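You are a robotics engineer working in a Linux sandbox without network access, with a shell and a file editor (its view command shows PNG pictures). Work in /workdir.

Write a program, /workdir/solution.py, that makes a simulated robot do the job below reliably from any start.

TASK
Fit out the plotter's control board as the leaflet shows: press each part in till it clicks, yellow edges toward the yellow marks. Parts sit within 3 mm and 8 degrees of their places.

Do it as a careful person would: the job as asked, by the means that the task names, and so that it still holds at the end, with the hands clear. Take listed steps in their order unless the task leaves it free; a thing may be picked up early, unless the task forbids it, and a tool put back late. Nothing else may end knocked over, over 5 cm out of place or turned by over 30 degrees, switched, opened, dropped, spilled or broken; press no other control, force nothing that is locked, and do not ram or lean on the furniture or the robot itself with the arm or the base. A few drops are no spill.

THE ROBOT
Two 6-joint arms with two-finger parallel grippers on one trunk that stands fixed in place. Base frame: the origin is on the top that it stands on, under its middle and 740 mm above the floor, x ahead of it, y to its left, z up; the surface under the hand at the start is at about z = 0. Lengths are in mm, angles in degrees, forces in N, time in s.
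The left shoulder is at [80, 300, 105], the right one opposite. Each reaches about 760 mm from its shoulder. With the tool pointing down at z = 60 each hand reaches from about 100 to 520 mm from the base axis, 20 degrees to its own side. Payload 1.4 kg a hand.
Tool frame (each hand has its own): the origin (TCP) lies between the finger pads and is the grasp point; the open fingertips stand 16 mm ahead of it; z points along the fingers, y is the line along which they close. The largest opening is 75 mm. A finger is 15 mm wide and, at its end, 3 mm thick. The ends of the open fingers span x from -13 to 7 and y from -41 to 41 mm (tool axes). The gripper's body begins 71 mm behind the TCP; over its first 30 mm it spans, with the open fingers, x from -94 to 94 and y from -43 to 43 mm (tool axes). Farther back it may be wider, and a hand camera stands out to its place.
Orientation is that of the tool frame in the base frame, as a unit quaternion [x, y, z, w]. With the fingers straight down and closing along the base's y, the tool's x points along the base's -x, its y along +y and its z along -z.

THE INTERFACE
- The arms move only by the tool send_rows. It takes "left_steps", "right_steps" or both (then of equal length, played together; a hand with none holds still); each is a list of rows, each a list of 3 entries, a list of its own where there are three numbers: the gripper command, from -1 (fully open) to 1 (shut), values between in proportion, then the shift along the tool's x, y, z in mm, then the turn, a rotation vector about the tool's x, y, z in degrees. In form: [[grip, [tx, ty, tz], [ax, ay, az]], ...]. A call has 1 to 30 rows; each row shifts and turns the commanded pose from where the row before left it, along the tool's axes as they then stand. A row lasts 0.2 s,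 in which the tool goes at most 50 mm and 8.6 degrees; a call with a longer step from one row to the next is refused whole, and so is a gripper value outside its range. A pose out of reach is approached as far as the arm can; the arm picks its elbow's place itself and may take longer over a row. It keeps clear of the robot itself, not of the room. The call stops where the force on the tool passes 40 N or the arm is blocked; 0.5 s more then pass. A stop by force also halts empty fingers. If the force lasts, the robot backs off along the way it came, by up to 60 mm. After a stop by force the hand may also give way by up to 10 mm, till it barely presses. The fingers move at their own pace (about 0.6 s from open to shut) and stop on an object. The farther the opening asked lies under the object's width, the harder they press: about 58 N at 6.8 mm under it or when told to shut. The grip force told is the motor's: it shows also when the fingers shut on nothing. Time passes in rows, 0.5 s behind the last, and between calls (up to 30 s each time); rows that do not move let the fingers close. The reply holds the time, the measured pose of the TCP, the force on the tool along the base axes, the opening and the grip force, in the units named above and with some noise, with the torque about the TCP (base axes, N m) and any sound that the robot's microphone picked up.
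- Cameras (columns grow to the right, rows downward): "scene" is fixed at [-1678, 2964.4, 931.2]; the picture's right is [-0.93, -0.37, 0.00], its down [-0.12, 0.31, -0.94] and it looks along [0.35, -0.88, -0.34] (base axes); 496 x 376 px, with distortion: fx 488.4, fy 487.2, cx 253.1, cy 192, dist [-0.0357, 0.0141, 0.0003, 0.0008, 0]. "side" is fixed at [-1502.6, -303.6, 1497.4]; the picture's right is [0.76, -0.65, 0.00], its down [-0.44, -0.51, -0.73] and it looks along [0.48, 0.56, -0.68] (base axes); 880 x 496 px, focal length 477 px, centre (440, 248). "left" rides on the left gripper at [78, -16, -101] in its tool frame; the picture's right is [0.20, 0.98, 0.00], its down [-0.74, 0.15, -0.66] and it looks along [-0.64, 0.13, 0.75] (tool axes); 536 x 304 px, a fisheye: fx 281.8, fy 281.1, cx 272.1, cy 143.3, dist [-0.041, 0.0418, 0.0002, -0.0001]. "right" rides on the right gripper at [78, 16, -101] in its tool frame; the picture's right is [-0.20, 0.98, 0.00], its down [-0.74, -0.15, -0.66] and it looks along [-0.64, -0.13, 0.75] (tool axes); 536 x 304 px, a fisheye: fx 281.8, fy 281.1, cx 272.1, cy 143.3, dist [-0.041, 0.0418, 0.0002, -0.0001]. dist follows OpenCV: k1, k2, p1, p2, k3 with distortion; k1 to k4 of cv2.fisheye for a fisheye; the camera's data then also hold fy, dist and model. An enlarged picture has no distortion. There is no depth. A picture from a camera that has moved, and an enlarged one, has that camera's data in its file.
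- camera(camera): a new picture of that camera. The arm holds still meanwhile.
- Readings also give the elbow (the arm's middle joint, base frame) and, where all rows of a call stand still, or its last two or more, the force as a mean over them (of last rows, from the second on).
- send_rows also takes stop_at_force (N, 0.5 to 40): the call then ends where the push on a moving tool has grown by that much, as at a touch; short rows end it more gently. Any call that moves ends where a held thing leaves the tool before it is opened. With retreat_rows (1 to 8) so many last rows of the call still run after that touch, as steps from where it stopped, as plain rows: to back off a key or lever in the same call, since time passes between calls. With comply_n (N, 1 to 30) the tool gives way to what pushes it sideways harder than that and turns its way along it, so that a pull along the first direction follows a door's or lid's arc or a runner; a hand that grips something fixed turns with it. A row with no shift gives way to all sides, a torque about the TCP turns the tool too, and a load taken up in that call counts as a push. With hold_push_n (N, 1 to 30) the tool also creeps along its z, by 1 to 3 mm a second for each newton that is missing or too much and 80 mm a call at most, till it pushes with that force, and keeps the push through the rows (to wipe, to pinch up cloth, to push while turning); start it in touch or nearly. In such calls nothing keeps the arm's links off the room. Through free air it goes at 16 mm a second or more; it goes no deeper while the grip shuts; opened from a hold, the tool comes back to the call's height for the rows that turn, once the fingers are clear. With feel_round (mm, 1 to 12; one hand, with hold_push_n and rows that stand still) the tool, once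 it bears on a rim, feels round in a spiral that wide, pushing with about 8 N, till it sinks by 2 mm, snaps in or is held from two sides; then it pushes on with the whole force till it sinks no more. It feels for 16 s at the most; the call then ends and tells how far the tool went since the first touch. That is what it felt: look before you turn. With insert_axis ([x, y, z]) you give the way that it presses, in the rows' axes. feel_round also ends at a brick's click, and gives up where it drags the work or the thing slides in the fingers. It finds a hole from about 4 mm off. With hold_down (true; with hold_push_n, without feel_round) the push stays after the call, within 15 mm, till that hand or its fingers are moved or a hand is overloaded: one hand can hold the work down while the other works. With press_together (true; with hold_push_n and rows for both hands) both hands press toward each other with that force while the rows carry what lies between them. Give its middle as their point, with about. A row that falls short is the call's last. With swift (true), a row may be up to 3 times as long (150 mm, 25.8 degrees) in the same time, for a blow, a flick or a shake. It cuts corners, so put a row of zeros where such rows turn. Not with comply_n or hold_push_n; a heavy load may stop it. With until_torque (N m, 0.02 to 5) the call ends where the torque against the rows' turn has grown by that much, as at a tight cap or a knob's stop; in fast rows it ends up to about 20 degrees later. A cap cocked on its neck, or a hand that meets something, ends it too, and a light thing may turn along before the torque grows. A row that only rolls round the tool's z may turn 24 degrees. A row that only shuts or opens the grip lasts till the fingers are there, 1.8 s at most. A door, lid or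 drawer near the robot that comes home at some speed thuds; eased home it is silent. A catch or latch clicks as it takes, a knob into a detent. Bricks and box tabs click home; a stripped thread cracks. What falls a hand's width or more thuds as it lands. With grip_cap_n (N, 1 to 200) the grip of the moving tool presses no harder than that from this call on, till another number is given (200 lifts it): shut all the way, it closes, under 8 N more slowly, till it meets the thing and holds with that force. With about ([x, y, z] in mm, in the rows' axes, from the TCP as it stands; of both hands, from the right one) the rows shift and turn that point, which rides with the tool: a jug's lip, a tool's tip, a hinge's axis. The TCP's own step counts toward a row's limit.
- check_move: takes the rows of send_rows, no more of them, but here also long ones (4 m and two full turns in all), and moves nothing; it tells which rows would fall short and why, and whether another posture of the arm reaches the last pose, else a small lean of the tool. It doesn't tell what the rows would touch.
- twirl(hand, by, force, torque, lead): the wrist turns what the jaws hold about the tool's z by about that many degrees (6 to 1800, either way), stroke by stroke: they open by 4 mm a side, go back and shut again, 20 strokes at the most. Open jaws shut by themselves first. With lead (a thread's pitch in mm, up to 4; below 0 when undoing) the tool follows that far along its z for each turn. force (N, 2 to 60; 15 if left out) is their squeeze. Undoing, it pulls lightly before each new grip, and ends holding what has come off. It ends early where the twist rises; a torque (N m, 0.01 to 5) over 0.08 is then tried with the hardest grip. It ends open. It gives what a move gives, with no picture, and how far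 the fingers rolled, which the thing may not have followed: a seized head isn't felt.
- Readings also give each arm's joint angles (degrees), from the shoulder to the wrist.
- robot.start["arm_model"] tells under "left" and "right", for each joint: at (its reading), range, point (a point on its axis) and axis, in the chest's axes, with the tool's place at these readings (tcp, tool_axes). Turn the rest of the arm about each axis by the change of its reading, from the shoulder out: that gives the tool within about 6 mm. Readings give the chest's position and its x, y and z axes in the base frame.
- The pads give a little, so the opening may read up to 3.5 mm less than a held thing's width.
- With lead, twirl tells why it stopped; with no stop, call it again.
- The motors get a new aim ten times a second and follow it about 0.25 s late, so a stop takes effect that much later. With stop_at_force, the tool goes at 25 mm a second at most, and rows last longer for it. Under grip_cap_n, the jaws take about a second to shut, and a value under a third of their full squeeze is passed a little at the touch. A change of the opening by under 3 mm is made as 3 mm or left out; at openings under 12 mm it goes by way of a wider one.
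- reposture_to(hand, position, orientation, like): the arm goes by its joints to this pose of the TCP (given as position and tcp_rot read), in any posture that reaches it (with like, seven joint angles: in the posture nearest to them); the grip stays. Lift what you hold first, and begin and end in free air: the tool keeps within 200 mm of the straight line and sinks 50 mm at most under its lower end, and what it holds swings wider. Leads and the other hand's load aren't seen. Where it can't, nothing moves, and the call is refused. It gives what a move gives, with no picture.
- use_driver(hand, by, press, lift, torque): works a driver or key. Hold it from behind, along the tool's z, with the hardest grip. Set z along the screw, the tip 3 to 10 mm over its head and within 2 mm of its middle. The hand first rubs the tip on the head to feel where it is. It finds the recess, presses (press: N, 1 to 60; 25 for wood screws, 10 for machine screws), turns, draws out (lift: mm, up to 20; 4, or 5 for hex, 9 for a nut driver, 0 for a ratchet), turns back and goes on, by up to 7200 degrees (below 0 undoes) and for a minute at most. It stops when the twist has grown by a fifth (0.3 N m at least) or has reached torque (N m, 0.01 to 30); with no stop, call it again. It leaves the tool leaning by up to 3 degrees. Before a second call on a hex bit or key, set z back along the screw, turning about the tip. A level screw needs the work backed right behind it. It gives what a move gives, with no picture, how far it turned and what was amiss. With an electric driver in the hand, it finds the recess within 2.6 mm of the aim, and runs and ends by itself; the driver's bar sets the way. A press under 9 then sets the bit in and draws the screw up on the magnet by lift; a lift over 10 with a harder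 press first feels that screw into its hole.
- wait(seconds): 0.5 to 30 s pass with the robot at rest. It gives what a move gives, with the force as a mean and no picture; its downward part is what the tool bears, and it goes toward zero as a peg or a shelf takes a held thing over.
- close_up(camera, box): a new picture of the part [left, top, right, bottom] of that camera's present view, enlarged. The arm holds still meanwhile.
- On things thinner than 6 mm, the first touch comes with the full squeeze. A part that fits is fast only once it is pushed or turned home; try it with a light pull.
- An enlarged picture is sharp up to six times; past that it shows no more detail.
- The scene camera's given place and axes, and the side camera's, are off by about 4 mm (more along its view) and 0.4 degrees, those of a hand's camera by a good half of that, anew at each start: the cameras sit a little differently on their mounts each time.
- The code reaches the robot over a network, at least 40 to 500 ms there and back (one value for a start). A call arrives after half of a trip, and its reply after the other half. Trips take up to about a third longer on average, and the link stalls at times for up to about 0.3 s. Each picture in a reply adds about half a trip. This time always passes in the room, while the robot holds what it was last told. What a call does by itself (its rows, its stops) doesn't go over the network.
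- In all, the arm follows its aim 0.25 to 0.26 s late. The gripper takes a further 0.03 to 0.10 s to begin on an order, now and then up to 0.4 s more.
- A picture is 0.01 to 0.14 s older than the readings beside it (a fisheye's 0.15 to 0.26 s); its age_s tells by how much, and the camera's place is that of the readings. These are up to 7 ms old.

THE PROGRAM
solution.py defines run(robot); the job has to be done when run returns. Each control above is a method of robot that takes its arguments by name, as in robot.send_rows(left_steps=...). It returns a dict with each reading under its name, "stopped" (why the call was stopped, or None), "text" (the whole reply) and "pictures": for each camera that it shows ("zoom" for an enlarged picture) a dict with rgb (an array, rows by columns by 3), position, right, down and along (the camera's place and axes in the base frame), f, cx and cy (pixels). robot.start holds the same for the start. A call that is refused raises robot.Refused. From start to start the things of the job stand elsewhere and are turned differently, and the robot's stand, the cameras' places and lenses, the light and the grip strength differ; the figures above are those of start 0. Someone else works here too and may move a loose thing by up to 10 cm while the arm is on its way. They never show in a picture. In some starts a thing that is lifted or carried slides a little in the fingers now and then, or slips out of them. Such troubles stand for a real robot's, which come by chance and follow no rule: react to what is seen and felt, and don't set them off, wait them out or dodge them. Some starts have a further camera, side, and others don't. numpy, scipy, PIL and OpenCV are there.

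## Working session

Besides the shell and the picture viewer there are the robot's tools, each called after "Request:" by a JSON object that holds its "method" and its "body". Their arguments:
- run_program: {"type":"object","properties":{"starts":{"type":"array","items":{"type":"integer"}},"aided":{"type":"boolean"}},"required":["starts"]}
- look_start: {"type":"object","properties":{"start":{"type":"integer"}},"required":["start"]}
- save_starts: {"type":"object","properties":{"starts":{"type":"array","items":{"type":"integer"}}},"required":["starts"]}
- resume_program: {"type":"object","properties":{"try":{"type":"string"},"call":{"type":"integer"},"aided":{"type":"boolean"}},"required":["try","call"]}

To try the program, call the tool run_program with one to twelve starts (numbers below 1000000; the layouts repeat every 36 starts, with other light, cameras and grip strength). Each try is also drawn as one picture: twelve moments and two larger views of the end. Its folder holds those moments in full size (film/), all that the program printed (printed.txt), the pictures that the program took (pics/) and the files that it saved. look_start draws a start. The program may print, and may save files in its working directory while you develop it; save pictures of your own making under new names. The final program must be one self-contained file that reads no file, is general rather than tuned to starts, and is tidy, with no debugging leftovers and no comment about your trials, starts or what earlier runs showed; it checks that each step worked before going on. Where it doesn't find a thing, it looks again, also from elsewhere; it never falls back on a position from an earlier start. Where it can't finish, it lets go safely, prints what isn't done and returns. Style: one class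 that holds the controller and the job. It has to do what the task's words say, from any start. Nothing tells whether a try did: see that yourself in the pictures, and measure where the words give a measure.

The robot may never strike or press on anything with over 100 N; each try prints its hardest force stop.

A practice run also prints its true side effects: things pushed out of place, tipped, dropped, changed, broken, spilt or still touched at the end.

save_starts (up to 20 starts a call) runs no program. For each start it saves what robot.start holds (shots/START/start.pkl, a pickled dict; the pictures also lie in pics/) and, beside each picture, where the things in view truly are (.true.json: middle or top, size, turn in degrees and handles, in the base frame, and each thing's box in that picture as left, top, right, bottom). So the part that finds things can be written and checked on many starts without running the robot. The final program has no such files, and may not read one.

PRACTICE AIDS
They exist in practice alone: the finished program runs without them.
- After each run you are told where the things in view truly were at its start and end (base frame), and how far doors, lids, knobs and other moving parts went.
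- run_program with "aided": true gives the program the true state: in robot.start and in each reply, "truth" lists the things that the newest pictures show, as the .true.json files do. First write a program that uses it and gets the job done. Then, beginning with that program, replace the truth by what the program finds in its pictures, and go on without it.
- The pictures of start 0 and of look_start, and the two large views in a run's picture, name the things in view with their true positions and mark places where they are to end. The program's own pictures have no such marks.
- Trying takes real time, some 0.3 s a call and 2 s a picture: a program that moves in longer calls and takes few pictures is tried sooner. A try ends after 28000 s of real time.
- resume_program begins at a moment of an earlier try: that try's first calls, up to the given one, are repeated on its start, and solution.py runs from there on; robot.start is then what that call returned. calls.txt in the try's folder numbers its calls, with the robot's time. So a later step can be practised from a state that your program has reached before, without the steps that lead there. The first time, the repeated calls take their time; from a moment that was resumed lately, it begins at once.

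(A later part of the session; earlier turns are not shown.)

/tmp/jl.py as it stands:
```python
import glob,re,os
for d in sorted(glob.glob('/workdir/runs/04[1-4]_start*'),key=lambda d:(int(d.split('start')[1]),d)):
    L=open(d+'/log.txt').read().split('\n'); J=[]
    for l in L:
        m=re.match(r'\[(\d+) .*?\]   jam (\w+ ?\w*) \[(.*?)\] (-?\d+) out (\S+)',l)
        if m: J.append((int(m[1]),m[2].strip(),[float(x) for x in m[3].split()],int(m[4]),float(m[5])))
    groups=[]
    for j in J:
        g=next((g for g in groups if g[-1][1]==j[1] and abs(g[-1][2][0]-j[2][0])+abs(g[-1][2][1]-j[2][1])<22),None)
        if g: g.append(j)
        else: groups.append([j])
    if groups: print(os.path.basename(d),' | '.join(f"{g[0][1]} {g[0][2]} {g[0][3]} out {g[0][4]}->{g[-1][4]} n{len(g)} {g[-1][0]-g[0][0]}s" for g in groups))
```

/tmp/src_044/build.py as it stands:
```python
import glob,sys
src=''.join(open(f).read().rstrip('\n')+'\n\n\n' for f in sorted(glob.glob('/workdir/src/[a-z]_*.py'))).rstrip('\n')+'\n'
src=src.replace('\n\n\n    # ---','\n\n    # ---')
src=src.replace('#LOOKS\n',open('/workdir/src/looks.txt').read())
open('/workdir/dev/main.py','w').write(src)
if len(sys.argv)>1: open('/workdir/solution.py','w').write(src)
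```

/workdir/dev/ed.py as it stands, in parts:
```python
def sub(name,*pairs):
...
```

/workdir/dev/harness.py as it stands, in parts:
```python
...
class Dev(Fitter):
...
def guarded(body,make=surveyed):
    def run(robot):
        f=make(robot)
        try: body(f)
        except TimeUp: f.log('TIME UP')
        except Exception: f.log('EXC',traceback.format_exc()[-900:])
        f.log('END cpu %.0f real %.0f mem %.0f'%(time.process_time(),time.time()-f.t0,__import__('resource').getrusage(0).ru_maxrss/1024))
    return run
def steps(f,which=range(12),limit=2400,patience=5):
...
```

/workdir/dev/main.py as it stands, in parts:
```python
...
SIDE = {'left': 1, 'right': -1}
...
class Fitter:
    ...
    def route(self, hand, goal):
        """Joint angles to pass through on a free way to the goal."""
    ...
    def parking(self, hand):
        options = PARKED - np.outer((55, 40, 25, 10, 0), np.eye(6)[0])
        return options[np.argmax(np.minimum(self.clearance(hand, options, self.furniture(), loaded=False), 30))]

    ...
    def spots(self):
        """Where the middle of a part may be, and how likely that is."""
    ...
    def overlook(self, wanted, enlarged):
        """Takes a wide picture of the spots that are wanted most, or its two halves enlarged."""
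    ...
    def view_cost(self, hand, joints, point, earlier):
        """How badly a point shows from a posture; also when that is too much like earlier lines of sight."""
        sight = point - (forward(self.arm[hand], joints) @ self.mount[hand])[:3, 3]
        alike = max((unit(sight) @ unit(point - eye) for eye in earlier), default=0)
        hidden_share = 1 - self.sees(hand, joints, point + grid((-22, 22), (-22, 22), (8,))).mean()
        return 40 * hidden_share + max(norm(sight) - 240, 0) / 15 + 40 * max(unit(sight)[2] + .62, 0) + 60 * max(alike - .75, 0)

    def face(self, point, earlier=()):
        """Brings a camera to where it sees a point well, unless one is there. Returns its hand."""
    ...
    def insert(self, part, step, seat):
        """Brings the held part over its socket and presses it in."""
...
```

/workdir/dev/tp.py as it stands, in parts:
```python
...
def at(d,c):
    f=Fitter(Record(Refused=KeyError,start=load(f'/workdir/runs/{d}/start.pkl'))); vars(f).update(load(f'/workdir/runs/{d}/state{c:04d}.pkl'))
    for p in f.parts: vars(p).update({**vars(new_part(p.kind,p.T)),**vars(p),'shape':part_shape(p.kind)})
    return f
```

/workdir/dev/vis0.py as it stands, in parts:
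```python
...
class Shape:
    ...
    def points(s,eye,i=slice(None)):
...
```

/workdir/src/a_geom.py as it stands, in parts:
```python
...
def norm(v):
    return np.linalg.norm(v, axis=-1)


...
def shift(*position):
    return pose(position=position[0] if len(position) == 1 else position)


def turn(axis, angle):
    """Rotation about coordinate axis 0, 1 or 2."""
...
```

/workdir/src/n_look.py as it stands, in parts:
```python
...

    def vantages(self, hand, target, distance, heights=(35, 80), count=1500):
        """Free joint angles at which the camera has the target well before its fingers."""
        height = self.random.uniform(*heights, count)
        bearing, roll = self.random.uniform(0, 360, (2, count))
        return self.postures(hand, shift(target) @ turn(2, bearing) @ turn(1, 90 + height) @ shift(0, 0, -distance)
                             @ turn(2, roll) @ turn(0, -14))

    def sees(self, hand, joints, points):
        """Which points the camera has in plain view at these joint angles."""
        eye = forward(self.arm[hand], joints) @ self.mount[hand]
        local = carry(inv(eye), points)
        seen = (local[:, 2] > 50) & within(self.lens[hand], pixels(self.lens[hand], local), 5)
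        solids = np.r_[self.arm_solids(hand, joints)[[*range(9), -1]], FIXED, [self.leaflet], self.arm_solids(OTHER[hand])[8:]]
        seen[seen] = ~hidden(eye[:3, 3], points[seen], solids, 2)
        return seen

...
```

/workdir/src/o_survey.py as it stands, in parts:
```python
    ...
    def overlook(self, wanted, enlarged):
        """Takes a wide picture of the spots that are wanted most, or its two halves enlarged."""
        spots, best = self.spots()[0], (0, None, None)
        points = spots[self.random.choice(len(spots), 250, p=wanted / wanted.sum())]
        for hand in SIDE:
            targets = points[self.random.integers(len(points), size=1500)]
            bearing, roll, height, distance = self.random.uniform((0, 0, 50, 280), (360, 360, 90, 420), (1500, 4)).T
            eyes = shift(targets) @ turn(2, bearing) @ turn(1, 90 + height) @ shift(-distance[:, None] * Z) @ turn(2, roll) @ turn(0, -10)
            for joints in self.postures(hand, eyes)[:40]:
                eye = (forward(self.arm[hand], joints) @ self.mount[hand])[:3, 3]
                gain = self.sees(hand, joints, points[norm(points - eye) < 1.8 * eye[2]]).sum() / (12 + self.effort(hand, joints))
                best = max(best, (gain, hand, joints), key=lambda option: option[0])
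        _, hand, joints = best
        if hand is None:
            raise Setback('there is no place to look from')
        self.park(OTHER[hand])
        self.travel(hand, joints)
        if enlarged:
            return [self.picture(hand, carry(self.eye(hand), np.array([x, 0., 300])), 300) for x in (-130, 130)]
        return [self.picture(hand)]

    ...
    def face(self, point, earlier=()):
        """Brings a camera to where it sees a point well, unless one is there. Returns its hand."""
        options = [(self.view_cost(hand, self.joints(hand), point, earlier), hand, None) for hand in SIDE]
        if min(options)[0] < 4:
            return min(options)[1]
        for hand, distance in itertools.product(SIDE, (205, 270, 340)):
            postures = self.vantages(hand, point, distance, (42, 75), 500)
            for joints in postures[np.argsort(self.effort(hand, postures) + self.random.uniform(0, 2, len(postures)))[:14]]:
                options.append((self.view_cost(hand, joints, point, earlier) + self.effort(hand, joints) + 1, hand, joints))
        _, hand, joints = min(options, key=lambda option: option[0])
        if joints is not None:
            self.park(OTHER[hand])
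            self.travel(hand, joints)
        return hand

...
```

```bash
cd /workdir/dev; python3 - <<'E'
from ed import sub
sub('n_look.py',('    def vantages(','    def sees('),'''    def vantages(self, hand, target, distance, heights=(35, 80), count=1500, pan=0):
        """Free joint angles at which the camera has the target well before its fingers, or by up to pan to one side."""
        height, bearing, roll, aside = self.random.uniform((heights[0], 0, 0, -pan), (heights[1], 360, 360, pan), (count, 4)).T
        return self.postures(hand, shift(target) @ turn(2, bearing) @ turn(1, 90 + height) @ shift(0, 0, -distance)
                             @ turn(2, roll) @ turn(1, aside) @ turn(0, -14))

''')
sub('o_survey.py','''        for hand, distance in itertools.product(SIDE, (205, 270, 340)):
            postures = self.vantages(hand, point, distance, (42, 75), 500)
''','''        for (pan, count), hand, distance in itertools.product(((0, 500), (40, 8000)), SIDE, (205, 270, 340)):
            if pan and min(option[0] for option in options) < 25:
                break
            postures = self.vantages(hand, point, distance, (42, 75), count, pan)
''',
'''            targets = points[self.random.integers(len(points), size=1500)]
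            bearing, roll, height, distance = self.random.uniform((0, 0, 50, 280), (360, 360, 90, 420), (1500, 4)).T
            eyes = shift(targets) @ turn(2, bearing) @ turn(1, 90 + height) @ shift(-distance[:, None] * Z) @ turn(2, roll) @ turn(0, -10)
            for joints in self.postures(hand, eyes)[:40]:
''','''            targets = points[self.random.integers(len(points), size=1500)]
            bearing, roll, height, distance, aside = self.random.uniform((0, 0, 50, 280, -30), (360, 360, 90, 420, 30), (1500, 5)).T
            eyes = shift(targets) @ turn(2, bearing) @ turn(1, 90 + height) @ shift(-distance[:, None] * Z) @ turn(2, roll)
            for joints in self.postures(hand, eyes @ turn(1, aside * enlarged) @ turn(0, -10))[:40]:
''')
E
cd ..; python3 src/build.py; cat src/g_search.py | sed -n 1,125p | cut -c1-190
```

```text
# ---------------------------------------------------------------- recognising parts

CELLS = 26
PLAY = 6


def colours_of(shape):
    return [material for material in np.unique(shape.material) if material < M.metal]


def window(centre, cell, count):
    """Points of a square grid round a point of the camera's frame, at right angles to the line of sight."""
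    steps = (np.arange(count) - count / 2 + .5) * cell
    return carry(facing(centre), np.stack([*np.meshgrid(steps, steps), np.full((count, count), norm(centre))], -1))


@lru_cache(None)
def templates(kind):
    """The part's colours and edge directions as they show from all round."""
    shape = part_shape(kind)
    cell, poses, rows = shape.radius / 11.5, [], []
    rays = window(220 * Z, cell / 2, 2 * CELLS).reshape(-1, 3)
    for direction in directions(220):
        T = inv(facing(direction)) @ shift(-shape.centre)
        eye = carry(inv(T), -220 * Z)
        label = shape.material[cast(shape, eye, rays @ T[:3, :3])[1]].reshape(CELLS, 2, CELLS, 2)
        layers = [(label == colour).mean((1, 3)) * (3 if colour == M.yellow else 1) / 250 for colour in colours_of(shape)]
        lines = outline(shape, eye)
        points, out = carry(T, lines.point), lines.out @ T[:3, :3].T
        at = (points[:, 1::-1] * 220 / (220 + points[:, 2:]) / cell + CELLS / 2).astype(int).clip(0, CELLS - 1)
        weight = np.where(lines.inner == lines.outer, .4, 1)
        for wave in (np.cos, np.sin):
            layers.append(np.zeros((CELLS, CELLS)))
            np.add.at(layers[-1], tuple(at.T), 2.5 * weight / weight.sum() * wave(2 * np.arctan2(out[:, 1], out[:, 0])))
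        poses.append(T)
        rows.append(np.ravel(layers))
    return poses, np.array(rows, 'f4')


def likely_poses(kind, view, point, keep):
    """Rough poses in which a part near the point would look most like the view."""
    shape, (poses, rows) = part_shape(kind), templates(kind)
    centre, cell, count = carry(inv(view.eye), point), shape.radius / 11.5, 56
    uv = pixels(view.lens, window(centre, cell / 4, 4 * count))
    seen = in_sight(view, uv)
    image = sample(contrast(view, 1.), uv)
    dx, dy = cv2.Sobel(image, -1, 1, 0) / 8, cv2.Sobel(image, -1, 0, 1) / 8
    energy = (dx * dx + dy * dy).sum(2) + .04
    layers = [cv2.GaussianBlur(sample(evidence(view, colour), uv) * seen, (0, 0), 1) for colour in colours_of(shape)]
    layers += [cv2.GaussianBlur(wave.sum(2) / energy * seen, (0, 0), 2) for wave in (dx * dx - dy * dy, 2 * dx * dy)]
    layers = np.stack([cv2.resize(layer, (count, count), interpolation=cv2.INTER_AREA) for layer in layers], -1)
    square, found = window(Z, 1, CELLS + 2 * PLAY)[..., :2], []
    for angle in range(0, 360, 10):
        turned = sample(layers, square @ turn(2, -angle)[:2, :2] + count / 2 - .5)
        turned[..., -2:] = turned[..., -2:] @ turn(2, 2 * angle)[:2, :2]
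        patches = np.lib.stride_tricks.sliding_window_view(turned, (CELLS, CELLS), (0, 1))
        score = patches.reshape((2 * PLAY + 1) ** 2, -1) @ rows.T
        for k in np.argsort(-score.max(0))[:12]:
            y, x = (np.array(divmod(score[:, k].argmax(), 2 * PLAY + 1)) - PLAY) * cell
            found.append((score[:, k].max(), turn(2, angle) @ shift(x, y, norm(centre)) @ poses[k]))
    best = []
    for _, T in sorted(found, key=lambda entry: -entry[0]):
        if len(best) < keep and all(np.trace(T[:3, :3].T @ U[:3, :3]) < 2.8 for U in best):
            best.append(T)
    return [view.eye @ facing(centre) @ T for T in best]


def agreement(shape, T, view, count=64):
    """How well the view's colours suit a pose: the mean evidence where the shape is coloured, that for
    its yellow edge in square millimetres, and the share of it that shows."""
    points = carry(view.eye, window(carry(inv(view.eye) @ T, shape.centre), 2 * shape.radius / count, count)).reshape(-1, 3)
    eye = carry(inv(T), view.eye[:3, 3])
    rays = carry(inv(T), points) - eye
    depth, index, _ = cast(shape, eye, rays)
    label = shape.material[index]
    points, label = carry(T, eye + depth[label < M.metal, None] * rays[label < M.metal]), label[label < M.metal]
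    seen = shows(view, points)
    uv, label = project(view, points[seen])[None], label[seen]
    if len(label) < 30:
        return Record(colour=0., yellow=0., share=0.)
    values = np.choose(label, [sample(evidence(view, m), uv)[0] if m in label else 0 for m in range(M.metal)])
    return Record(colour=values.mean(), share=seen.mean(),
                  yellow=values[label == M.yellow].sum() * (2 * shape.radius / count) ** 2)


def scored(shape, view, found):
    """Adds a score for edges and colours together to a fitted pose."""
    vars(found).update(vars(agreement(shape, found.T, view)))
    found.score = found.fit + .4 * found.colour + .06 * np.tanh(found.yellow / 15)
    found.good = found.fit > .5 and found.score > .62 and found.count > 60
    return found


def rated(shape, view, T, shift_error, turn_error, **options):
    """The pose near T that suits a view best, with its score."""
    return scored(shape, view, hunt(shape, view, belief(T, shift_error, turn_error), **options))


def hypotheses(kind, view, point):
    """The poses that a part of this kind near the point may have, the likeliest first."""
    shape = part_shape(kind)
    poses = [T @ shift(0, 0, 17.5) @ turn(0, 180) if kind == 'knob' and T[2, 2] < 0 else T for T in likely_poses(kind, view, point, 6)]
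    found = [rated(shape, view, T, 4, 7, size=600, keep=1) for T in poses]
    best = max(found, key=lambda each: each.score).T
    found += [rated(shape, view, best @ turn(2, angle), 3, 4) for angle in (0, 180)]
    return sorted(found, key=lambda each: -each.score)


def densest(kind, view, point):
    """The place beside a point round which a view has the most of a kind's colour."""
    points = carry(view.eye, window(carry(inv(view.eye), point), 1, 70))
    uv = project(view, points)
    image = sample(evidence(view, MATERIALS.index(KINDS[kind].colour)), uv).clip(0) * in_sight(view, uv)
    return points.reshape(-1, 3)[cv2.GaussianBlur(image, (0, 0), KINDS[kind].blob, borderType=cv2.BORDER_CONSTANT).argmax()]


# ---------------------------------------------------------------- clues on the bench

SPOT_ROWS = (417, 214)
SPOTS = grid(3. * np.arange(SPOT_ROWS[0]) - 624, 3. * np.arange(SPOT_ROWS[1]) - 320, (12 - BOARD_TOP,))
NEUTRAL = (M.white, M.grey, M.black, M.metal)


def spot_map(index, values):
    return np.bincount(index, values, len(SPOTS)).astype('f4').reshape(SPOT_ROWS)
```

```bash
cd /workdir; sed -n 125,222p src/g_search.py | cut -c1-190; cat > /tmp/t10.py <<'E'
import sys; sys.path.insert(0,'/workdir/dev')
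from tp import *
d='044_start28'
c=int(sorted(glob.glob(f'/workdir/runs/{d}/state*.pkl'))[1][-8:-4]); f=at(d,c)
f.setbacks=0
pt=np.array([-21,-308,8.]); spots,chance=f.spots(); k=norm(spots-pt).argmin()
J={h:f.parking(h) for h in SIDE}
f.joints=lambda h:J[h]
def travel(h,j): f.route(h,j); J[h]=j; f.last=h
f.travel=travel; f.picture=lambda *a:0
for rep in range(3):
  seen=np.zeros(len(spots)); out=[]
  for n in range(16):
    try: f.overlook(chance*.15**seen,n>5)
    except Setback as e: out.append('X'); continue
    h=f.last; eye=f.eye(h)[:3,3]; s=f.sees(h,J[h],spots.astype(float))&(norm(spots-eye)<2.2*eye[2]); seen+=s
    out.append('%d%s'%(100*(chance*(seen==0)).sum()/chance.sum(),'*'*int(s[k])))
  print(out)
t=time.time(); h=f.face(pt); print(h,J[h].round(),f.view_cost(h,J[h],pt,()),time.time()-t); e=f.eye(h)[:3,3]
h=f.face(pt,[e]); print(h,J[h].round(),f.view_cost(h,J[h],pt,[e]))
E
python3 /tmp/t10.py
```

```text
    return np.bincount(index, values, len(SPOTS)).astype('f4').reshape(SPOT_ROWS)


def chart(view, spots, board, solids):
    """Lays a wide view out on the bench: at which spots it shows each kind's colour that is not the board's own."""
    eye = view.eye[:3, 3]
    index = np.nonzero(norm(spots - eye) < 2.1 * eye[2])[0]
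    index = index[within(view.lens, project(view, spots[index]), 2)]
    index = index[~hidden(eye, spots[index], view.blockers[:9], 2)]
    index = index[~hidden(eye, spots[index], np.r_[view.blockers[9:], solids], 8)]
    uv, shape = np.array_split(project(view, spots[index])[None], 8, 1), board_shape()
    rays = np.array_split((spots[index] - eye) @ board[:3, :3], 20)
    behind = np.concatenate([shape.material[cast(shape, carry(inv(board), eye), part)[1]] for part in rays])

    def showing(material):
        return np.concatenate([sample(evidence(view, material), part)[0] for part in uv])

    def clear_of(*materials):
        return cv2.dilate(spot_map(index, np.isin(behind, materials)), np.ones((3, 3))).ravel()[index] == 0

    odd = np.maximum(-np.max([*map(showing, (M.table, M.pink, M.pcb))], 0), 0) * clear_of(*NEUTRAL, M.yellow, M.green, M.orange)
    clues = {}
    for kind, row in KINDS.items():
        colour = MATERIALS.index(row.colour)
        telling = clear_of(*NEUTRAL) if colour in NEUTRAL else clear_of(colour)
        if colour == M.red:
            telling = clear_of(M.orange) * np.where(behind == M.none, 1, 4)
        clues[kind] = (np.maximum(showing(colour), 0) * telling + odd * (.5 if kind == 'controller' else .15)).astype('f4')
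    view.cache.clear()
    return Record(eye=eye, index=index, points=spots[index], clues=clues)


def strike(sheet, solids):
    """Takes the clues out of a chart that these solids account for."""
    rays = sheet.points - sheet.eye
    covered = hidden(sheet.eye, sheet.eye + rays * (sheet.eye[2] / -rays[:, 2:]), solids, 4)
    for values in sheet.clues.values():
        values[covered] = 0


def clue_map(sheets, kind):
    """How much of a part's colour shows round each spot, as a share of what is usual."""
    index = np.concatenate([sheet.index for sheet in sheets])
    size = KINDS[kind].blob / 3
    total, seen = (cv2.GaussianBlur(spot_map(index, values), (0, 0), size)
                   for values in (np.concatenate([sheet.clues[kind] for sheet in sheets]), None))
    share = total / (seen + .5)
    bands = [cv2.morphologyEx(share, cv2.MORPH_OPEN, np.ones(size)) for size in ((1, 23), (23, 1))]
    return (share - np.maximum(*bands)).ravel()


# ---------------------------------------------------------------- what is known of a part

def new_part(kind, T):
    """A part lies at T, unless a hand has it at the pose held in its tool frame. In its socket, it has a step."""
    return Record(kind=kind, shape=part_shape(kind), T=T, weight=belief(T, 30, 30).weight, view=None, sure=False,
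                  yellow=0., hand=None, held=None, width=0., step=None, moves=0, misses=0)


def middle(part):
    return carry(part.T, part.shape.centre)


def lowest(shape, T):
    return carry(T, shape.corners)[..., 2].min(-1)


def astray(part, goal):
    """How far a part's prongs are from standing over their places at a goal."""
    error = difference(part.T, goal)
    return norm(error[:2]) + .7 * part.shape.radius * np.radians(abs(error[5]))


def entered(part, goal):
    """Whether a part's prongs are some way into their slots."""
    return (part.T - goal)[2, 3] < KINDS[part.kind].shoulder - 2 and astray(part, goal) < 2


def headroom(shape, T):
    """How far a part has to be lifted to be carried clear of the other things."""
    return max(CRUISE - lowest(shape, T), 20)


def note(part, found, view, known):
    """Takes a sight of a part into its pose. Tells whether it lies the way round that was thought."""
    part.T, part.weight = merged(part.shape, known, found, view)
    part.view = Record(**{**vars(view), 'cache': {}})
    return right_way_round(part, found.T, view)


def right_way_round(part, T, view):
    """Weighs on which side the yellow edge shows, and turns the part's pose about where that is the other one."""
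    front, back = (agreement(part.shape, T @ turn(2, angle), view).yellow for angle in (0, 180))
    part.yellow = min(part.yellow + np.tanh((front - back) / 15), 2.5)
    if part.yellow < -.3:
        part.T, part.yellow = part.T @ turn(2, 180), -part.yellow
        return False
    return True
['61', '31', '21', '16', '13', '12', '10', '8', '8', '8', '7', '7', '7', '7', '7', '7*']
['X', '37', '27', '22', '15', '12', '11*', '9', '9', '8', '8', '7', 'X', '7', '7', '7']
['51', '28', '23', '18', '14', '11', '10*', '8', '8', '7', '7*', '7', '7', '7', '7', '7']
right [123. -20. 139.  70.  57.  30.] 20.0 0.4334895610809326
right [152. -40. 140.  66.  91.  74.] 30.620375512195743
```

```bash
cd /workdir; ls runs/044_start24/state0[12]* | xargs -n1 basename | tr '\n' ' '; cat /tmp/mv2.py; python3 /tmp/mv2.py 044_start24 | head -20; cat > solution.py <<'E'
import sys; sys.path.insert(0,'/workdir/dev')
from harness import *
def body(f):
    f.strokes=np.zeros((0,4,4)); steps(f,limit=600,patience=14)
run=guarded(body, make=lambda r: Dev(r,'/workdir/runs/044_start24/state0205.pkl'))
E
```

```text
state0125.pkl state0150.pkl state0177.pkl state0204.pkl state0231.pkl state0255.pkl state0281.pkl import sys; sys.path.insert(0,'/workdir/dev')
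from tp import *
for d in sys.argv[1:]:
    M=stream(f'/workdir/runs/{d}/moves.pkl'); out=[]
    for i,(c,name,k,r,cmd) in enumerate(M):
        if name=='wait' and k['seconds']==2:
            s=M[i-1]; b=M[i-2]; h=[x for x in s[2] if x.endswith('_steps')][0][:-6]
            j=i
            while j+1<len(M) and M[j+1][1]=='wait': j+=1
            e=M[j][3]; aim=(1-s[2][h+'_steps'][0][0])/2*75
            deep=forward(NOMINAL[h],s[4][h])[:3,3]-b[3][h+'_position']
            out.append('%5.0f %s w %.1f>%.1f>%.1f aim %.0f dt %.1f Fz %.0f>%.0f>%.0f dz %.1f %.1f deep %s n%d %s'%(r['time'],h[0],b[3][h+'_width'],r[h+'_width'],e[h+'_width'],aim,s[3]['time']-b[3]['time'],b[3][h+'_force'][2],r[h+'_force'][2],e[h+'_force'][2],r[h+'_position'][2]-b[3][h+'_position'][2],e[h+'_position'][2]-b[3][h+'_position'][2],deep.round(),j-i,'OOR' if 'out of reach' in s[3]['text'] else ''))
    print(d); print('\n'.join(out[:int(os.environ.get('N',12))]))
044_start24
  252 r w 56.0>62.3>67.3 aim 75 dt 6.1 Fz 11>3>2 dz 3.2 4.1 deep [ -0.  -2. -28.] n3 
  376 r w 45.2>52.2>58.0 aim 66 dt 6.1 Fz 12>1>2 dz 3.0 3.8 deep [  1.  -5. -29.] n4 
  533 r w 0.0>5.8>11.6 aim 20 dt 6.2 Fz 12>2>2 dz 2.1 2.4 deep [ -1.  -6. -28.] n4 
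  691 r w 0.0>10.1>16.5 aim 24 dt 6.2 Fz 11>2>1 dz 2.4 5.6 deep [ -0.  -7. -28.] n4 OOR
  849 r w 9.6>31.6>31.6 aim 32 dt 5.0 Fz 9>4>4 dz 11.0 11.0 deep [ -0.  -5. -27.] n0 
  885 r w 5.2>29.0>29.0 aim 29 dt 3.3 Fz 11>2>2 dz 10.3 10.3 deep [ -1.  -7. -28.] n0 OOR
  924 r w 8.1>32.2>32.2 aim 32 dt 3.4 Fz 10>4>4 dz 10.7 10.7 deep [  0.  -4. -28.] n0 
  957 r w 10.1>33.3>33.3 aim 33 dt 6.2 Fz 10>4>4 dz 10.9 10.9 deep [ -1.  -5. -27.] n0 
  999 r w 4.6>18.3>29.6 aim 29 dt 6.2 Fz 10>1>3 dz 9.6 10.7 deep [  0.  -4. -26.] n2 
 1103 r w 9.0>34.8>34.8 aim 35 dt 6.3 Fz 10>2>2 dz 8.3 8.3 deep [ -0.  -6. -28.] n0 OOR
 1144 r w 9.9>18.6>35.7 aim 36 dt 6.1 Fz 12>4>3 dz 7.8 8.5 deep [ -0.  -5. -28.] n1 
 1217 r w 9.9>19.1>32.8 aim 33 dt 6.1 Fz 10>4>4 dz 7.0 10.8 deep [ -0.  -4. -28.] n1 
```

```bash
cd /workdir; sed -i 's/state0205/state0204/' solution.py; grep -n "STEP" runs/044_start24/log.txt | head -6
```

```text
32:[210 c97 v43] STEP 0 controller cpu 63 real 384
40:[348 c125 v45] STEP 0 controller cpu 64 real 491
49:[502 c150 v47] STEP 0 controller cpu 65 real 614
58:[660 c177 v49] STEP 0 controller cpu 66 real 751
68:[818 c204 v51] STEP 0 controller cpu 67 real 872
76:[856 c231 v55] STEP 0 controller cpu 70 real 908
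```

Request:
{"method": "resume_program", "body": {"try": "044_start24", "call": 204, "aided": true}}

```text
start 24: the program ran to its end; ended at 1829 s after 366 calls; force stops 5, the hardest at 40 N; side effects: board motor2 is still touched; picture: runs/046_start24/film.png
truly, at the start (base frame, mm): controller module middle [471.0, 304.0, 9.0], turned -61.0 degrees; display module middle [435.0, -397.0, 8.0], turned 32.0 degrees; stepper driver module middle [336.0, 407.0, 7.0], turned -84.0 degrees; relay middle [436.0, -221.0, 8.0], turned 78.0 degrees; motor plug middle [489.0, -114.0, 7.0], turned -37.0 degrees; motor plug middle [377.0, -61.0, 21.0], turned 35.0 degrees; power plug middle [401.0, -199.0, 7.0], turned 19.0 degrees; parts holder middle [315.0, 300.0, 8.0], turned -90.0 degrees; parts holder middle [314.0, -243.0, 8.0], turned -90.0 degrees; leaflet middle [642.0, -1.0, 133.0], turned -91.0 degrees
truly, at the end (base frame, mm): controller module middle [471.0, 304.0, 9.0], turned -61.0 degrees; display module middle [435.0, -397.0, 8.0], turned 32.0 degrees; stepper driver module middle [336.0, 407.0, 7.0], turned -84.0 degrees; relay middle [436.0, -221.0, 8.0], turned 78.0 degrees; motor plug middle [231.0, -45.0, 9.0], turned -126.0 degrees; motor plug middle [489.0, -114.0, 7.0], turned -37.0 degrees; motor plug middle [377.0, -77.0, 21.0], turned 5.0 degrees; power plug middle [401.0, -199.0, 7.0], turned 19.0 degrees; parts holder middle [314.0, -243.0, 8.0], turned -90.0 degrees; leaflet middle [642.0, -1.0, 133.0], turned -91.0 degrees; parts holder middle [315.0, 300.0, 8.0], turned -90.0 degrees
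```

```bash
cd /workdir; N=30 python3 /tmp/mv2.py 046_start24; grep -v "wait \[" runs/046_start24/log.txt | cut -c1-200 | head -70
```

```text
046_start24
  839 r w 7.5>16.5>29.6 aim 30 dt 1.4 Fz 10>16>16 dz 0.5 8.8 deep [ -1.  -5. -27.] n1 
  907 r w 7.0>29.9>29.9 aim 30 dt 1.5 Fz 10>14>14 dz 0.9 0.9 deep [ -2.  -7. -27.] n0 
  941 r w 8.1>18.0>32.2 aim 32 dt 1.4 Fz 9>16>16 dz 4.7 8.2 deep [ -0.  -5. -27.] n1 
 1020 r w 8.1>16.8>31.9 aim 32 dt 1.5 Fz 9>13>1 dz 1.2 12.2 deep [ -0.  -5. -26.] n1 
 1077 r w 9.9>16.8>33.1 aim 33 dt 1.6 Fz 9>11>-0 dz 1.4 12.6 deep [ -0.  -6. -26.] n1 
 1126 r w 6.1>17.1>17.1 aim 28 dt 1.5 Fz 10>14>14 dz 3.4 3.7 deep [-19. -10. -29.] n4 
 1283 r w 10.1>19.1>32.2 aim 32 dt 1.0 Fz 12>18>17 dz 7.5 8.2 deep [  0.  -5. -28.] n1 
 1349 r w 4.3>17.7>17.7 aim 30 dt 1.4 Fz 11>2>2 dz 9.7 9.7 deep [ -0.  -3. -27.] n0 
 1378 r w 2.6>16.5>28.7 aim 29 dt 1.4 Fz 10>17>16 dz 6.1 8.1 deep [ -0.  -2. -28.] n3 
 1520 r w 4.9>27.8>27.8 aim 28 dt 1.0 Fz 8>13>13 dz 1.1 1.1 deep [ -1.  -8. -28.] n0 
 1559 r w 8.1>16.5>31.9 aim 32 dt 1.5 Fz 10>12>-0 dz 0.6 3.8 deep [ -0.  -5. -28.] n1 
 1628 r w 2.0>15.9>15.9 aim 27 dt 1.0 Fz 9>2>3 dz 11.3 11.3 deep [ -0.  -1. -26.] n4 
 1789 l w 38.0>52.8>52.8 aim 59 dt 1.5 Fz 9>7>7 dz 8.5 8.5 deep [-19.   3. -34.] n0 
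 1829 r w 9.9>16.8>16.8 aim 32 dt 1.0 Fz 8>11>11 dz 1.4 1.4 deep [ -2.  -5. -27.] n0 
[818 c204 v51] STEP 0 controller cpu 1 real 0
[820 c206 v52]   jam motor plug [105.4  53.7] 95 out 11.1 fit 0.85 col 0.79 yel 75 sh 0.94 n280 d[-9  2  2] tilt 3 yaw 4.0
[820 c206 v52]     stroke [ 1. -0.] brace -31.6 back -7.1 ('right', np.float64(7.0))
[835 c217 v53]     bear [ -0.  -0. -12.] [ 0.8 -0.7 -3. ] [0.9, 1.2, 10.2]
[836 c218 v53]     bear [ -0.  -0. -15.] [ 1.7 -2.  -3. ] [0.5, 2.4, 17.5]
[874 c224 v54] examine [370. -88.  22.] ['motor plug'] best 1.04 motor plug [372 -79  19] up[ 0.1 -0.3  1. ] low 5.6 y1.0 | d[-7 -3 -1] tilt 3 yaw 3.0
[879 c226 v55]   study ok motor plug [368 -77  21] up[ 0.  -0.1  1. ] low 8.2 y2.5 | d[-11  -1   1] tilt 3 yaw 3.0
[879 c226 v55] STEP 0 controller cpu 7 real 40
[879 c227 v56]   jam motor plug [107.5  53.8] 93 out 8.6 fit 0.85 col 0.52 yel 105 sh 0.99 n353 d[-9  0  2] tilt 3 yaw 3.0
[879 c227 v56]     stroke [ 1.  -0.3] brace -32.1 back -7.6 ('right', np.float64(7.0))
[903 c243 v57]     bear [ -0.  -0. -12.] [ 1.3 -1.7 -3. ] [-1.5, 0.3, 9.6]
[905 c244 v57]     bear [ -0.  -0. -15.] [ 5.  -0.7  0.7] [3.8, 1.1, 25.3]
[911 c248 v57]   SETBACK Setback('the motor plug does not yield') ['ease']
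[911 c249 v58] examine [370. -76.  22.] ['motor plug'] best 1.23 motor plug [370 -76  20] up[ 0.  -0.1  1. ] low 7.7 y1.0 | d[-9  0  0] tilt 3 yaw 3.0
[915 c251 v59]   study ok motor plug [369 -77  21] up[ 0.  -0.1  1. ] low 8.1 y2.5 | d[-10  -1   1] tilt 3 yaw 3.0
[915 c251 v59] STEP 0 controller cpu 10 real 64
[915 c252 v60]   jam motor plug [107.3  53.8] 93 out 8.9 fit 0.83 col 0.37 yel 100 sh 0.98 n347 d[-9  0  2] tilt 3 yaw 3.0
[915 c252 v60]     stroke [1.  0.1] brace -33.3 back -6.8 ('right', np.float64(9.0))
[937 c265 v61]     bear [ -0.  -0. -12.] [ 0.7  0.5 -2.8] [-0.7, -0.7, 9.4]
[938 c266 v61]     bear [ -0.  -0. -15.] [ 0.5  0.1 -0.2] [-1.3, -1.5, 14.1]
[977 c273 v62] examine [372. -90.  22.] ['motor plug'] best 1.25 motor plug [370 -76  22] up[ 0. -0.  1.] low 9.4 y1.0 | d[-8  0  2] tilt 3 yaw 3.0
[986 c276 v63]   study ok motor plug [367 -77  23] up[ 0. -0.  1.] low 10.5 y2.5 | d[-11  -1   3] tilt 3 yaw 3.0
[986 c276 v63] STEP 0 controller cpu 14 real 107
[986 c277 v64]   jam motor plug [106.6  53.5] 93 out 9.7 fit 0.88 col 0.76 yel 51 sh 0.89 n220 d[-8  1  2] tilt 3 yaw 3.0
[986 c277 v64]     stroke [ 1. -0.] brace -33.2 back -6.7 ('right', np.float64(9.0))
[1016 c295 v65]     bear [ -0.  -0. -12.] [ 0.4 -1.2 -3.7] [-2.5, -1.2, 9.2]
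[1017 c296 v65]     bear [ -0.  -0. -15.] [ 1.5 -1.4 -3.6] [-2.7, -3.4, 10.8]
[1020 c298 v65]   >> stopped (right hand): the force on the tool passed its limit at 40 N (the readings are from after the stop)
[1043 c303 v66] examine [370. -90.  22.] ['motor plug'] best 1.10 motor plug [369 -78  23] up[ 0.  -0.2  1. ] low 10.3 y1.0 | d[-9 -2  3] tilt 3 yaw 2.0
[1047 c305 v67]   study ok motor plug [368 -77  20] up[ 0.  -0.1  1. ] low 7.8 y2.5 | d[-10  -1   0] tilt 3 yaw 2.0
[1047 c305 v67] STEP 0 controller cpu 18 real 147
[1047 c306 v68]   jam motor plug [107.5  53.3] 92 out 8.5 fit 0.89 col 0.60 yel 94 sh 0.91 n361 d[-8  0  2] tilt 3 yaw 2.0
[1047 c306 v68]     stroke [ 1. -0.] brace -34.2 back -6.7 ('right', np.float64(10.0))
[1073 c323 v69]     bear [ -0.  -0. -12.] [ 0.4 -0.1 -3.8] [-1.8, -1.1, 8.8]
[1074 c324 v69]     bear [ -0.  -0. -15.] [ 0.9 -0.9 -3.4] [-2.1, -2.9, 11.9]
[1077 c326 v69]   >> stopped (right hand): the force on the tool passed its limit at 40 N (the readings are from after the stop)
[1091 c330 v70] examine [370. -93.  22.] ['motor plug'] best 0.98 motor plug [373 -79  18] up[ 0.2 -0.3  0.9] low 4.0 y1.0 | d[-5 -3 -2] tilt 3 yaw 1.0
[1095 c332 v71]   study ok motor plug [369 -77  20] up[ 0.  -0.1  1. ] low 7.3 y2.5 | d[-9 -1  0] tilt 3 yaw 1.0
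[1095 c332 v71] STEP 0 controller cpu 21 real 181
[1095 c333 v72]   jam motor plug [107.1  53.3] 91 out 8.7 fit 0.86 col 0.55 yel 105 sh 0.93 n342 d[-8  0  2] tilt 3 yaw 1.0
[1095 c333 v72]     stroke [ 0.9 -0.4] brace -28.3 back -5.8 ('right', np.float64(5.0))
[1122 c348 v73]     bear [ -0.  -0. -12.] [-2.7  0.9 -3.2] [0.9, 0.1, 10.4]
[1123 c349 v73]     bear [ -0.  -0. -15.] [-6.   1.4 -2.3] [-0.8, 0.4, 18.1]
[1253 c357 v73]   SETBACK Setback('the motor plug does not yield') ['ease']
[1253 c357 v73] STEP 0 controller cpu 23 real 272
[1255 c359 v74]   jam motor plug [107.3  53.3] 92 out 8.8 fit 0.86 col 0.60 yel 106 sh 0.96 n345 d[-8  0  2] tilt 3 yaw 3.0
[1255 c359 v74]     stroke [1.  0.1] brace -32.7 back -6.2 ('right', np.float64(9.0))
[1279 c376 v75]     bear [ -0.  -0. -12.] [ 0.5  0.3 -2.4] [1.5, 1.1, 11.7]
[1280 c377 v75]     bear [ -0.  -0. -15.] [-0.1  1.  -1.3] [-0.7, 1.2, 22.6]
[1318 c383 v76] examine [371. -89.  22.] ['motor plug'] best 1.03 motor plug [376 -77  21] up[ 0.5 -0.2  0.8] low 5.2 y1.0 | d[-2 -1  1] tilt 3 yaw 3.0
[1322 c385 v77]   study ok motor plug [370 -76  20] up[ 0.  -0.1  1. ] low 7.3 y2.5 | d[-8  0  0] tilt 3 yaw 3.0
[1322 c385 v77] STEP 0 controller cpu 27 real 310
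[1322 c386 v78]   jam motor plug [107.4  52.9] 92 out 8.7 fit 0.88 col 0.70 yel 95 sh 0.88 n354 d[-9  0  2] tilt 3 yaw 3.0
[1322 c386 v78]     stroke [1.  0.3] brace -31.9 back -7.4 ('right', np.float64(4.5))
[1346 c403 v79]     bear [ -0.  -0. -12.] [ 1.2 -0.2 -2.2] [1.9, 0.5, 10.9]
[1348 c404 v79]     bear [ -0.  -0. -15.] [-0.9  2.3  1.3] [-1.1, -0.9, 16.2]
[1348 c405 v79]   >> stopped (right hand): the force on the tool passed its limit at 40 N (the readings are from after the stop)
[1352 c408 v79]   SETBACK Setback('the motor plug does not yield') ['ease']
[1352 c408 v79] STEP 0 controller cpu 28 real 333
[1352 c409 v80]   jam motor plug [106.7  53. ] 93 out 9.4 fit 0.86 col 0.79 yel 75 sh 0.92 n215 d[-9  0  2] tilt 3 yaw 3.0
[1352 c409 v80]     stroke [0.9 0.4] brace -29.1 back -5.6 ('right', np.float64(3.5))
[1374 c426 v81]     bear [ -0.  -0. -12.] [ 0.9 -0.3 -2. ] [-0.5, -0.7, 10.5]
[1376 c427 v81]     bear [ -0.  -0. -15.] [0.8 1.9 0.8] [0.4, 2.8, 23.4]
[1477 c436 v82] examine [374. -87.  22.] ['motor plug'] best 1.19 motor plug [369 -77  22] up[0. 0. 1.] low 9.8 y1.0 | d[-8  0  2] tilt 3 yaw 6.0
[1485 c439 v83]   study ok motor plug [365 -77  23] up[ 0. -0.  1.] low 10.9 y2.5 | d[-12   0   3] tilt 3 yaw 6.0
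[1485 c439 v83] STEP 0 controller cpu 33 real 422
[1485 c440 v84]   jam motor plug [107.   52.5] 96 out 9.7 fit 0.87 col 0.76 yel 48 sh 0.86 n211 d[-8  1  1] tilt 3 yaw 6.0
[1485 c440 v84]     stroke [ 1.  -0.3] brace -30.6 back -8.1 ('right', np.float64(5.0))
[1516 c458 v85]     bear [ -0.  -0. -12.] [ 0.3 -0.3 -2.5] [-3.5, -1.9, 7.6]
[1517 c459 v85]     bear [ -0.  -0. -15.] [ 3.3  1.4 -1. ] [0.0, -2.6, 13.1]
```

```bash
cd /workdir; N=60 python3 /tmp/mv2.py 044_start24 | tail -n +13 | cut -c1-110; grep -E " jam |stroke" runs/044_start24/log.txt | cut -c1-100 | sed -n '20,80p' | paste - - | sed 's/fit 0.*\t\[[^]]*\]//' | cut -c1-150; python3 /tmp/jl.py 2>/dev/null | cut -c1-170 | tail -32
```

```text
 1217 r w 9.9>19.1>32.8 aim 33 dt 6.1 Fz 10>4>4 dz 7.0 10.8 deep [ -0.  -4. -28.] n1 
 1303 r w 9.6>20.3>32.5 aim 33 dt 6.2 Fz 11>3>4 dz 10.5 11.0 deep [  0.  -5. -27.] n3 
 1437 r w 9.0>18.6>36.0 aim 36 dt 6.2 Fz 10>2>1 dz 8.0 8.3 deep [ -1.  -5. -28.] n1 
 1506 r w 6.4>30.2>30.2 aim 30 dt 3.4 Fz 10>2>2 dz 9.3 9.3 deep [ -0.  -8. -27.] n0 OOR
 1540 r w 4.6>35.4>35.4 aim 35 dt 4.0 Fz 10>2>2 dz 6.8 6.8 deep [ -2.  -7. -28.] n0 OOR
 1574 r w 7.0>19.7>36.8 aim 37 dt 6.2 Fz 12>1>3 dz 8.8 10.8 deep [ -1.  -3. -26.] n1 
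 1648 r w 9.9>14.2>14.5 aim 33 dt 6.2 Fz 12>1>2 dz 3.0 3.3 deep [  1.  -6. -27.] n5 
 1832 r w 71.9>59.2>53.9 aim 47 dt 5.7 Fz 2>2>3 dz 0.0 0.0 deep [-1. -2. -8.] n4 
 1991 r w 35.7>44.4>53.6 aim 59 dt 5.8 Fz 11>12>9 dz 0.1 0.4 deep [ -1.   0. -26.] n3 
 2142 r w 3.5>19.1>29.6 aim 30 dt 6.2 Fz 7>5>4 dz 10.0 10.8 deep [  0.  -3. -26.] n2 
 2258 r w 7.0>19.4>37.1 aim 37 dt 6.1 Fz 12>2>4 dz 8.0 11.0 deep [  1.  -4. -27.] n1 
 2389 r w 68.7>56.3>50.8 aim 44 dt 5.8 Fz 3>2>3 dz 0.1 0.4 deep [-0. -1. -7.] n5 
 2577 r w 33.6>42.6>52.5 aim 57 dt 5.7 Fz 12>13>10 dz 0.8 0.8 deep [ -2.  -1. -25.] n5 
 2756 r w 2.6>18.6>26.7 aim 27 dt 6.2 Fz 10>3>6 dz 10.0 10.8 deep [  0.  -3. -27.] n2 
 2874 r w 9.3>19.1>37.4 aim 37 dt 6.2 Fz 10>7>2 dz 7.3 8.8 deep [  0.  -5. -27.] n1 
 2958 r w 6.7>20.9>31.6 aim 32 dt 6.2 Fz 11>4>3 dz 8.8 11.0 deep [ -0.  -4. -26.] n1 
 3041 r w 44.4>57.1>65.5 aim 65 dt 5.8 Fz 10>11>11 dz 1.6 1.6 deep [ -1.   1. -26.] n1 
 3126 r w 9.3>20.9>33.3 aim 33 dt 6.2 Fz 10>6>5 dz 9.4 10.6 deep [ -0.  -4. -27.] n1 
 3199 r w 69.6>58.3>52.8 aim 45 dt 5.8 Fz 6>4>3 dz -0.2 0.0 deep [ 0. -3. -9.] n4 
 3357 r w 0.0>11.0>18.3 aim 25 dt 6.2 Fz 10>1>4 dz 2.5 10.6 deep [ -1.  -2. -27.] n3 
 3480 r w 64.4>54.8>49.6 aim 40 dt 5.8 Fz 3>2>2 dz 0.2 0.5 deep [-0. -1. -8.] n5 
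 3669 r w 62.6>51.6>46.4 aim 38 dt 5.7 Fz 2>3>4 dz 0.2 0.0 deep [-1. -2. -8.] n5 
 3860 r w 34.5>39.1>44.4 aim 55 dt 5.8 Fz 12>10>12 dz 0.3 1.0 deep [ -2.   0. -26.] n5 
 4046 r w 54.5>62.3>62.9 aim 75 dt 6.2 Fz 10>2>3 dz 2.8 3.8 deep [ -0.  -6. -29.] n5 
 4229 r w 0.0>8.1>15.7 aim 23 dt 6.1 Fz 13>1>5 dz 2.1 9.6 deep [ -0.  -2. -26.] n5 
 4418 r w 52.8>60.9>64.1 aim 75 dt 6.1 Fz 10>4>2 dz 3.0 6.7 deep [ -1.  -5. -28.] n7 
 4668 r w 2.6>10.4>24.4 aim 25 dt 6.2 Fz 11>1>4 dz 2.3 11.0 deep [  0.  -6. -28.] n6 
 4889 r w 4.9>17.1>22.3 aim 28 dt 6.1 Fz 12>4>4 dz 8.3 9.4 deep [ -0.  -3. -27.] n22 
 5608 r w 47.3>52.8>53.9 aim 68 dt 5.8 Fz 12>12>11 dz 0.5 1.5 deep [ -1.  -0. -25.] n8 
 5884 r w 0.9>11.6>17.1 aim 27 dt 6.2 Fz 11>2>2 dz 2.5 4.0 deep [  0.  -2. -27.] n14 
 6349 r w 49.0>54.5>60.3 aim 70 dt 5.7 Fz 9>11>10 dz 0.7 1.3 deep [  0.  -1. -25.] n4 
 6505 r w 9.9>22.0>38.9 aim 39 dt 6.2 Fz 11>3>3 dz 2.4 4.3 deep [ -1.  -3. -27.] n3 
[1071 c331 v72]     stroke [ 1.  -0.1] brace -34.8 back -9.3 ('right', np.float64(8.0))	[1111 c356 v76]   jam motor plug [108.9  53.5] 101 out 8.6 fit
[1111 c356 v76]     stroke [ 1. -0.] brace -34.9 back -8.4 ('right', np.float64(9.0))	[1182 c383 v80]   jam motor plug [108.8  53.5] 101 out 8.7 fit 0
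[1182 c383 v80]     stroke [1.  0.1] brace -34.4 back -6.9 ('right', np.float64(10.0))	[1263 c412 v84]   jam motor plug [108.6  53.6] 101 out 8.9 fit 
[1263 c412 v84]     stroke [ 1. -0.] brace -34.8 back -7.3 ('right', np.float64(10.0))	[1405 c443 v88]   jam motor plug [109.5  53.1] 104 out 8.5 fit 
[1405 c443 v88]     stroke [ 1. -0.] brace -35.5 back -9.0 ('right', np.float64(9.0))	[1476 c470 v92]   jam motor plug [109.5  53. ] 104 out 8.4 fit 0
[1476 c470 v92]     stroke [ 1.  -0.3] brace -33.5 back -9.0 ('right', np.float64(7.0))	[1514 c496 v96]   jam motor plug [109.6  52.7] 104 out 8.4 fit
[1514 c496 v96]     stroke [ 1.  -0.1] brace -35.6 back -10.1 ('right', np.float64(5.5))	[1548 c518 v100]   jam motor plug [109.6  52.9] 104 out 8.4 f
[1548 c518 v100]     stroke [1.  0.3] brace -34.0 back -6.5 ('right', np.float64(7.5))	[1615 c539 v104]   jam motor plug [109.   52.5] 104 out 9.0 fit
[1615 c539 v104]     stroke [ 1. -0.] brace -35.0 back -7.5 ('right', np.float64(10.0))	[1807 c568 v106]   jam motor plug [109.1  52.5] 104 out 8.9 fi
[1807 c568 v106]     stroke [-1.   0.1] brace 51.1 back -10.4 ('right', np.float64(71.5))	[1959 c591 v108]   jam motor plug [104.6  54.3] 95 out 11.8 
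[1959 c591 v108]     stroke [0.7 0.7] brace -65.0 back -11.5 ('right', np.float64(36.0))	[2088 c618 v110]   jam motor plug [107.8  55.9] 95 out 8.8 fi
[2088 c618 v110]     stroke [0.7 0.7] brace -69.2 back -10.7 ('right', np.float64(41.0))	[2111 c637 v112]   jam motor plug [107.9  56. ] 95 out 8.7 fi
[2111 c637 v112]     stroke [0.9 0.4] brace -32.1 back -7.6 ('right', np.float64(4.5))	[2219 c667 v116]   jam motor plug [108.3  55.8] 101 out 9.2 fit
[2219 c667 v116]     stroke [1.  0.1] brace -34.7 back -7.2 ('right', np.float64(7.5))	[2304 c697 v120]   jam motor plug [108.9  55.5] 101 out 8.6 fit
[2304 c697 v120]     stroke [0.7 0.7] brace -68.3 back -9.8 ('right', np.float64(43.5))	[2336 c717 v122]   jam motor plug [108.5  55.5] 101 out 9.0 fi
[2336 c717 v122]     stroke [1.  0.1] brace -34.2 back -6.7 ('right', np.float64(12.5))	[2359 c736 v124]   jam motor plug [108.3  55.6] 101 out 9.2 fi
[2359 c736 v124]     stroke [-1.  0.] brace 50.1 back -8.4 ('right', np.float64(68.5))	[2548 c765 v126]   jam motor plug [103.2  56. ] 92 out 12.7 fit
[2548 c765 v126]     stroke [0.6 0.8] brace -64.2 back -12.7 ('right', np.float64(34.0))	[2735 c792 v128]   jam motor plug [105.7  56.5] 95 out 10.9 f
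[2735 c792 v128]     stroke [0.9 0.4] brace -29.1 back -7.6 ('right', np.float64(1.5))	[2836 c815 v132]   jam motor plug [108.3  56. ] 99 out 8.9 fit 
[2836 c815 v132]     stroke [1.  0.1] brace -34.4 back -6.9 ('right', np.float64(10.0))	[2919 c845 v136]   jam motor plug [107.8  55.8] 100 out 9.5 fi
[2919 c845 v136]     stroke [1.  0.3] brace -33.7 back -7.2 ('right', np.float64(6.5))	[3003 c875 v140]   jam motor plug [108.5  56.2] 101 out 9.1 fit
[3003 c875 v140]     stroke [0.7 0.7] brace -69.3 back -9.8 ('right', np.float64(44.5))	[3087 c905 v144]   jam motor plug [108.5  55.5] 102 out 9.1 fi
[3087 c905 v144]     stroke [1.  0.1] brace -34.2 back -6.7 ('right', np.float64(10.0))	[3166 c934 v148]   jam motor plug [108.2  55.8] 103 out 9.6 fi
[3166 c934 v148]     stroke [-1.   0.1] brace 49.2 back -10.3 ('right', np.float64(69.5))	[3326 c961 v150]   jam motor plug [104.   56.3] 92 out 11.9 
[3326 c961 v150]     stroke [0.9 0.4] brace -27.6 back -8.1 ('right', np.float64(0.0))	[3454 c988 v152]   jam motor plug [105.7  56.1] 97 out 11.1 fit
[3454 c988 v152]     stroke [-1.  -0.1] brace 47.5 back -7.0 ('right', np.float64(64.5))	[3639 c1014 v154]   jam motor plug [101.8  54.7] 99 out 15.4 
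[3639 c1014 v154]     stroke [-1.   0.1] brace 42.8 back -9.7 ('right', np.float64(62.5))	[3829 c1043 v156]   jam motor plug [97.9 56.2] 92 out 18.1 f
[3829 c1043 v156]     stroke [0.6 0.8] brace -62.2 back -12.7 ('right', np.float64(34.5))	[4019 c1072 v158]   jam motor plug [98.7 59.8] 96 out 18.1 f
[4019 c1072 v158]     stroke [1.  0.1] brace -76.0 back -6.5 ('right', np.float64(54.5))	[4203 c1096 v160]   jam motor plug [100.5  59.8] 98 out 16.5 
[4203 c1096 v160]     stroke [0.9 0.5] brace -25.7 back -8.2 ('right', np.float64(0.0))	[4388 c1121 v162]   jam motor plug [102.5  60.5] 112 out 16.6 
[4388 c1121 v162]     stroke [1.  0.1] brace -79.5 back -9.0 ('right', np.float64(53.0))	
041_start0 display [-10.2, 80.4] -23 out 9.7->0.3 n4 1085s
041_start1 controller [37.6, 52.4] 127 out 41.8->2.9 n11 2902s
041_start2 motor plug [-62.7, -12.5] -152 out 59.9->6.2 n14 2600s | stepper [-17.3, -23.8] 160 out 62.2->7.3 n14 4634s
041_start3 motor plug [91.3, -18.2] 117 out 28.5->8.2 n21 2371s
042_start3 motor plug [92.0, -18.4] 117 out 27.9->7.8 n21 1757s
043_start3 motor plug [91.6, -18.2] 117 out 28.2->22.4 n2 150s
041_start5 motor plug [-2.0, 27.9] -31 out 54.8->4.8 n22 4646s
041_start7 power plug [16.0, 66.0] -109 out 14.8->6.4 n6 986s
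042_start7 power plug [15.7, 66.0] -109 out 14.8->4.7 n5 729s
041_start8 motor plug [-12.1, 71.0] 117 out 14.2->14.2 n1 0s
042_start8 motor plug [-12.0, 70.9] 117 out 14.3->6.8 n11 5297s | motor plug [-38.5, 31.7] 5 out 47.4->26.2 n16 3437s
041_start10 controller [-71.9, 79.4] -93 out 14.1->5.1 n4 1164s | motor plug [3.1, -15.1] 169 out 65.0->3.5 n26 5288s
042_start10 controller [-72.2, 79.0] -94 out 14.6->5.4 n4 947s | motor plug [3.2, -15.1] 169 out 64.9->5.7 n28 4719s
041_start11 display [121.6, 57.6] 30 out 5.1->5.1 n1 0s
042_start14 motor plug [74.2, -8.2] -137 out 47.6->5.2 n11 1631s
043_start14 motor plug [73.9, -8.0] -137 out 47.9->47.9 n1 0s
042_start15 display [-8.4, 75.5] -142 out 15.1->6.5 n11 861s
042_start17 display [-88.0, -76.0] -27 out 14.4->-1.5 n4 841s | motor plug [39.0, 68.3] 50 out 16.3->5.5 n4 411s | power plug [77.7, 16.7] 49 out 40.5->4.8 n13 3495s | mo
042_start18 motor plug [-19.1, -43.6] 156 out 38.4->5.1 n8 1020s
042_start19 stepper [-58.2, -1.7] -137 out 65.5->51.6 n8 1824s
043_start19 stepper [-24.2, -50.9] 138 out 35.4->35.4 n1 0s
044_start21 stepper [36.5, -28.7] -67 out 56.1->4.7 n12 2976s
044_start23 controller [54.8, 79.3] 49 out 14.5->5.6 n5 685s | motor plug [39.1, -54.3] -160 out 27.1->3.9 n8 1069s | controller [89.6, 96.5] 63 out -1.8->-8.0 n2 127s
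044_start24 motor plug [89.8, 52.1] 125 out 30.9->6.6 n46 6257s
044_start25 motor plug [59.4, -39.2] -2 out 39.3->7.1 n8 1495s | controller [-64.1, 24.0] -30 out 67.0->50.0 n52 3599s
044_start26 stepper [35.2, -26.8] -107 out 57.3->2.0 n14 3262s
044_start27 stepper [-55.8, 31.7] -36 out 54.7->3.2 n23 5833s
044_start31 motor plug [35.4, 39.5] 97 out 45.6->4.7 n9 1428s
```

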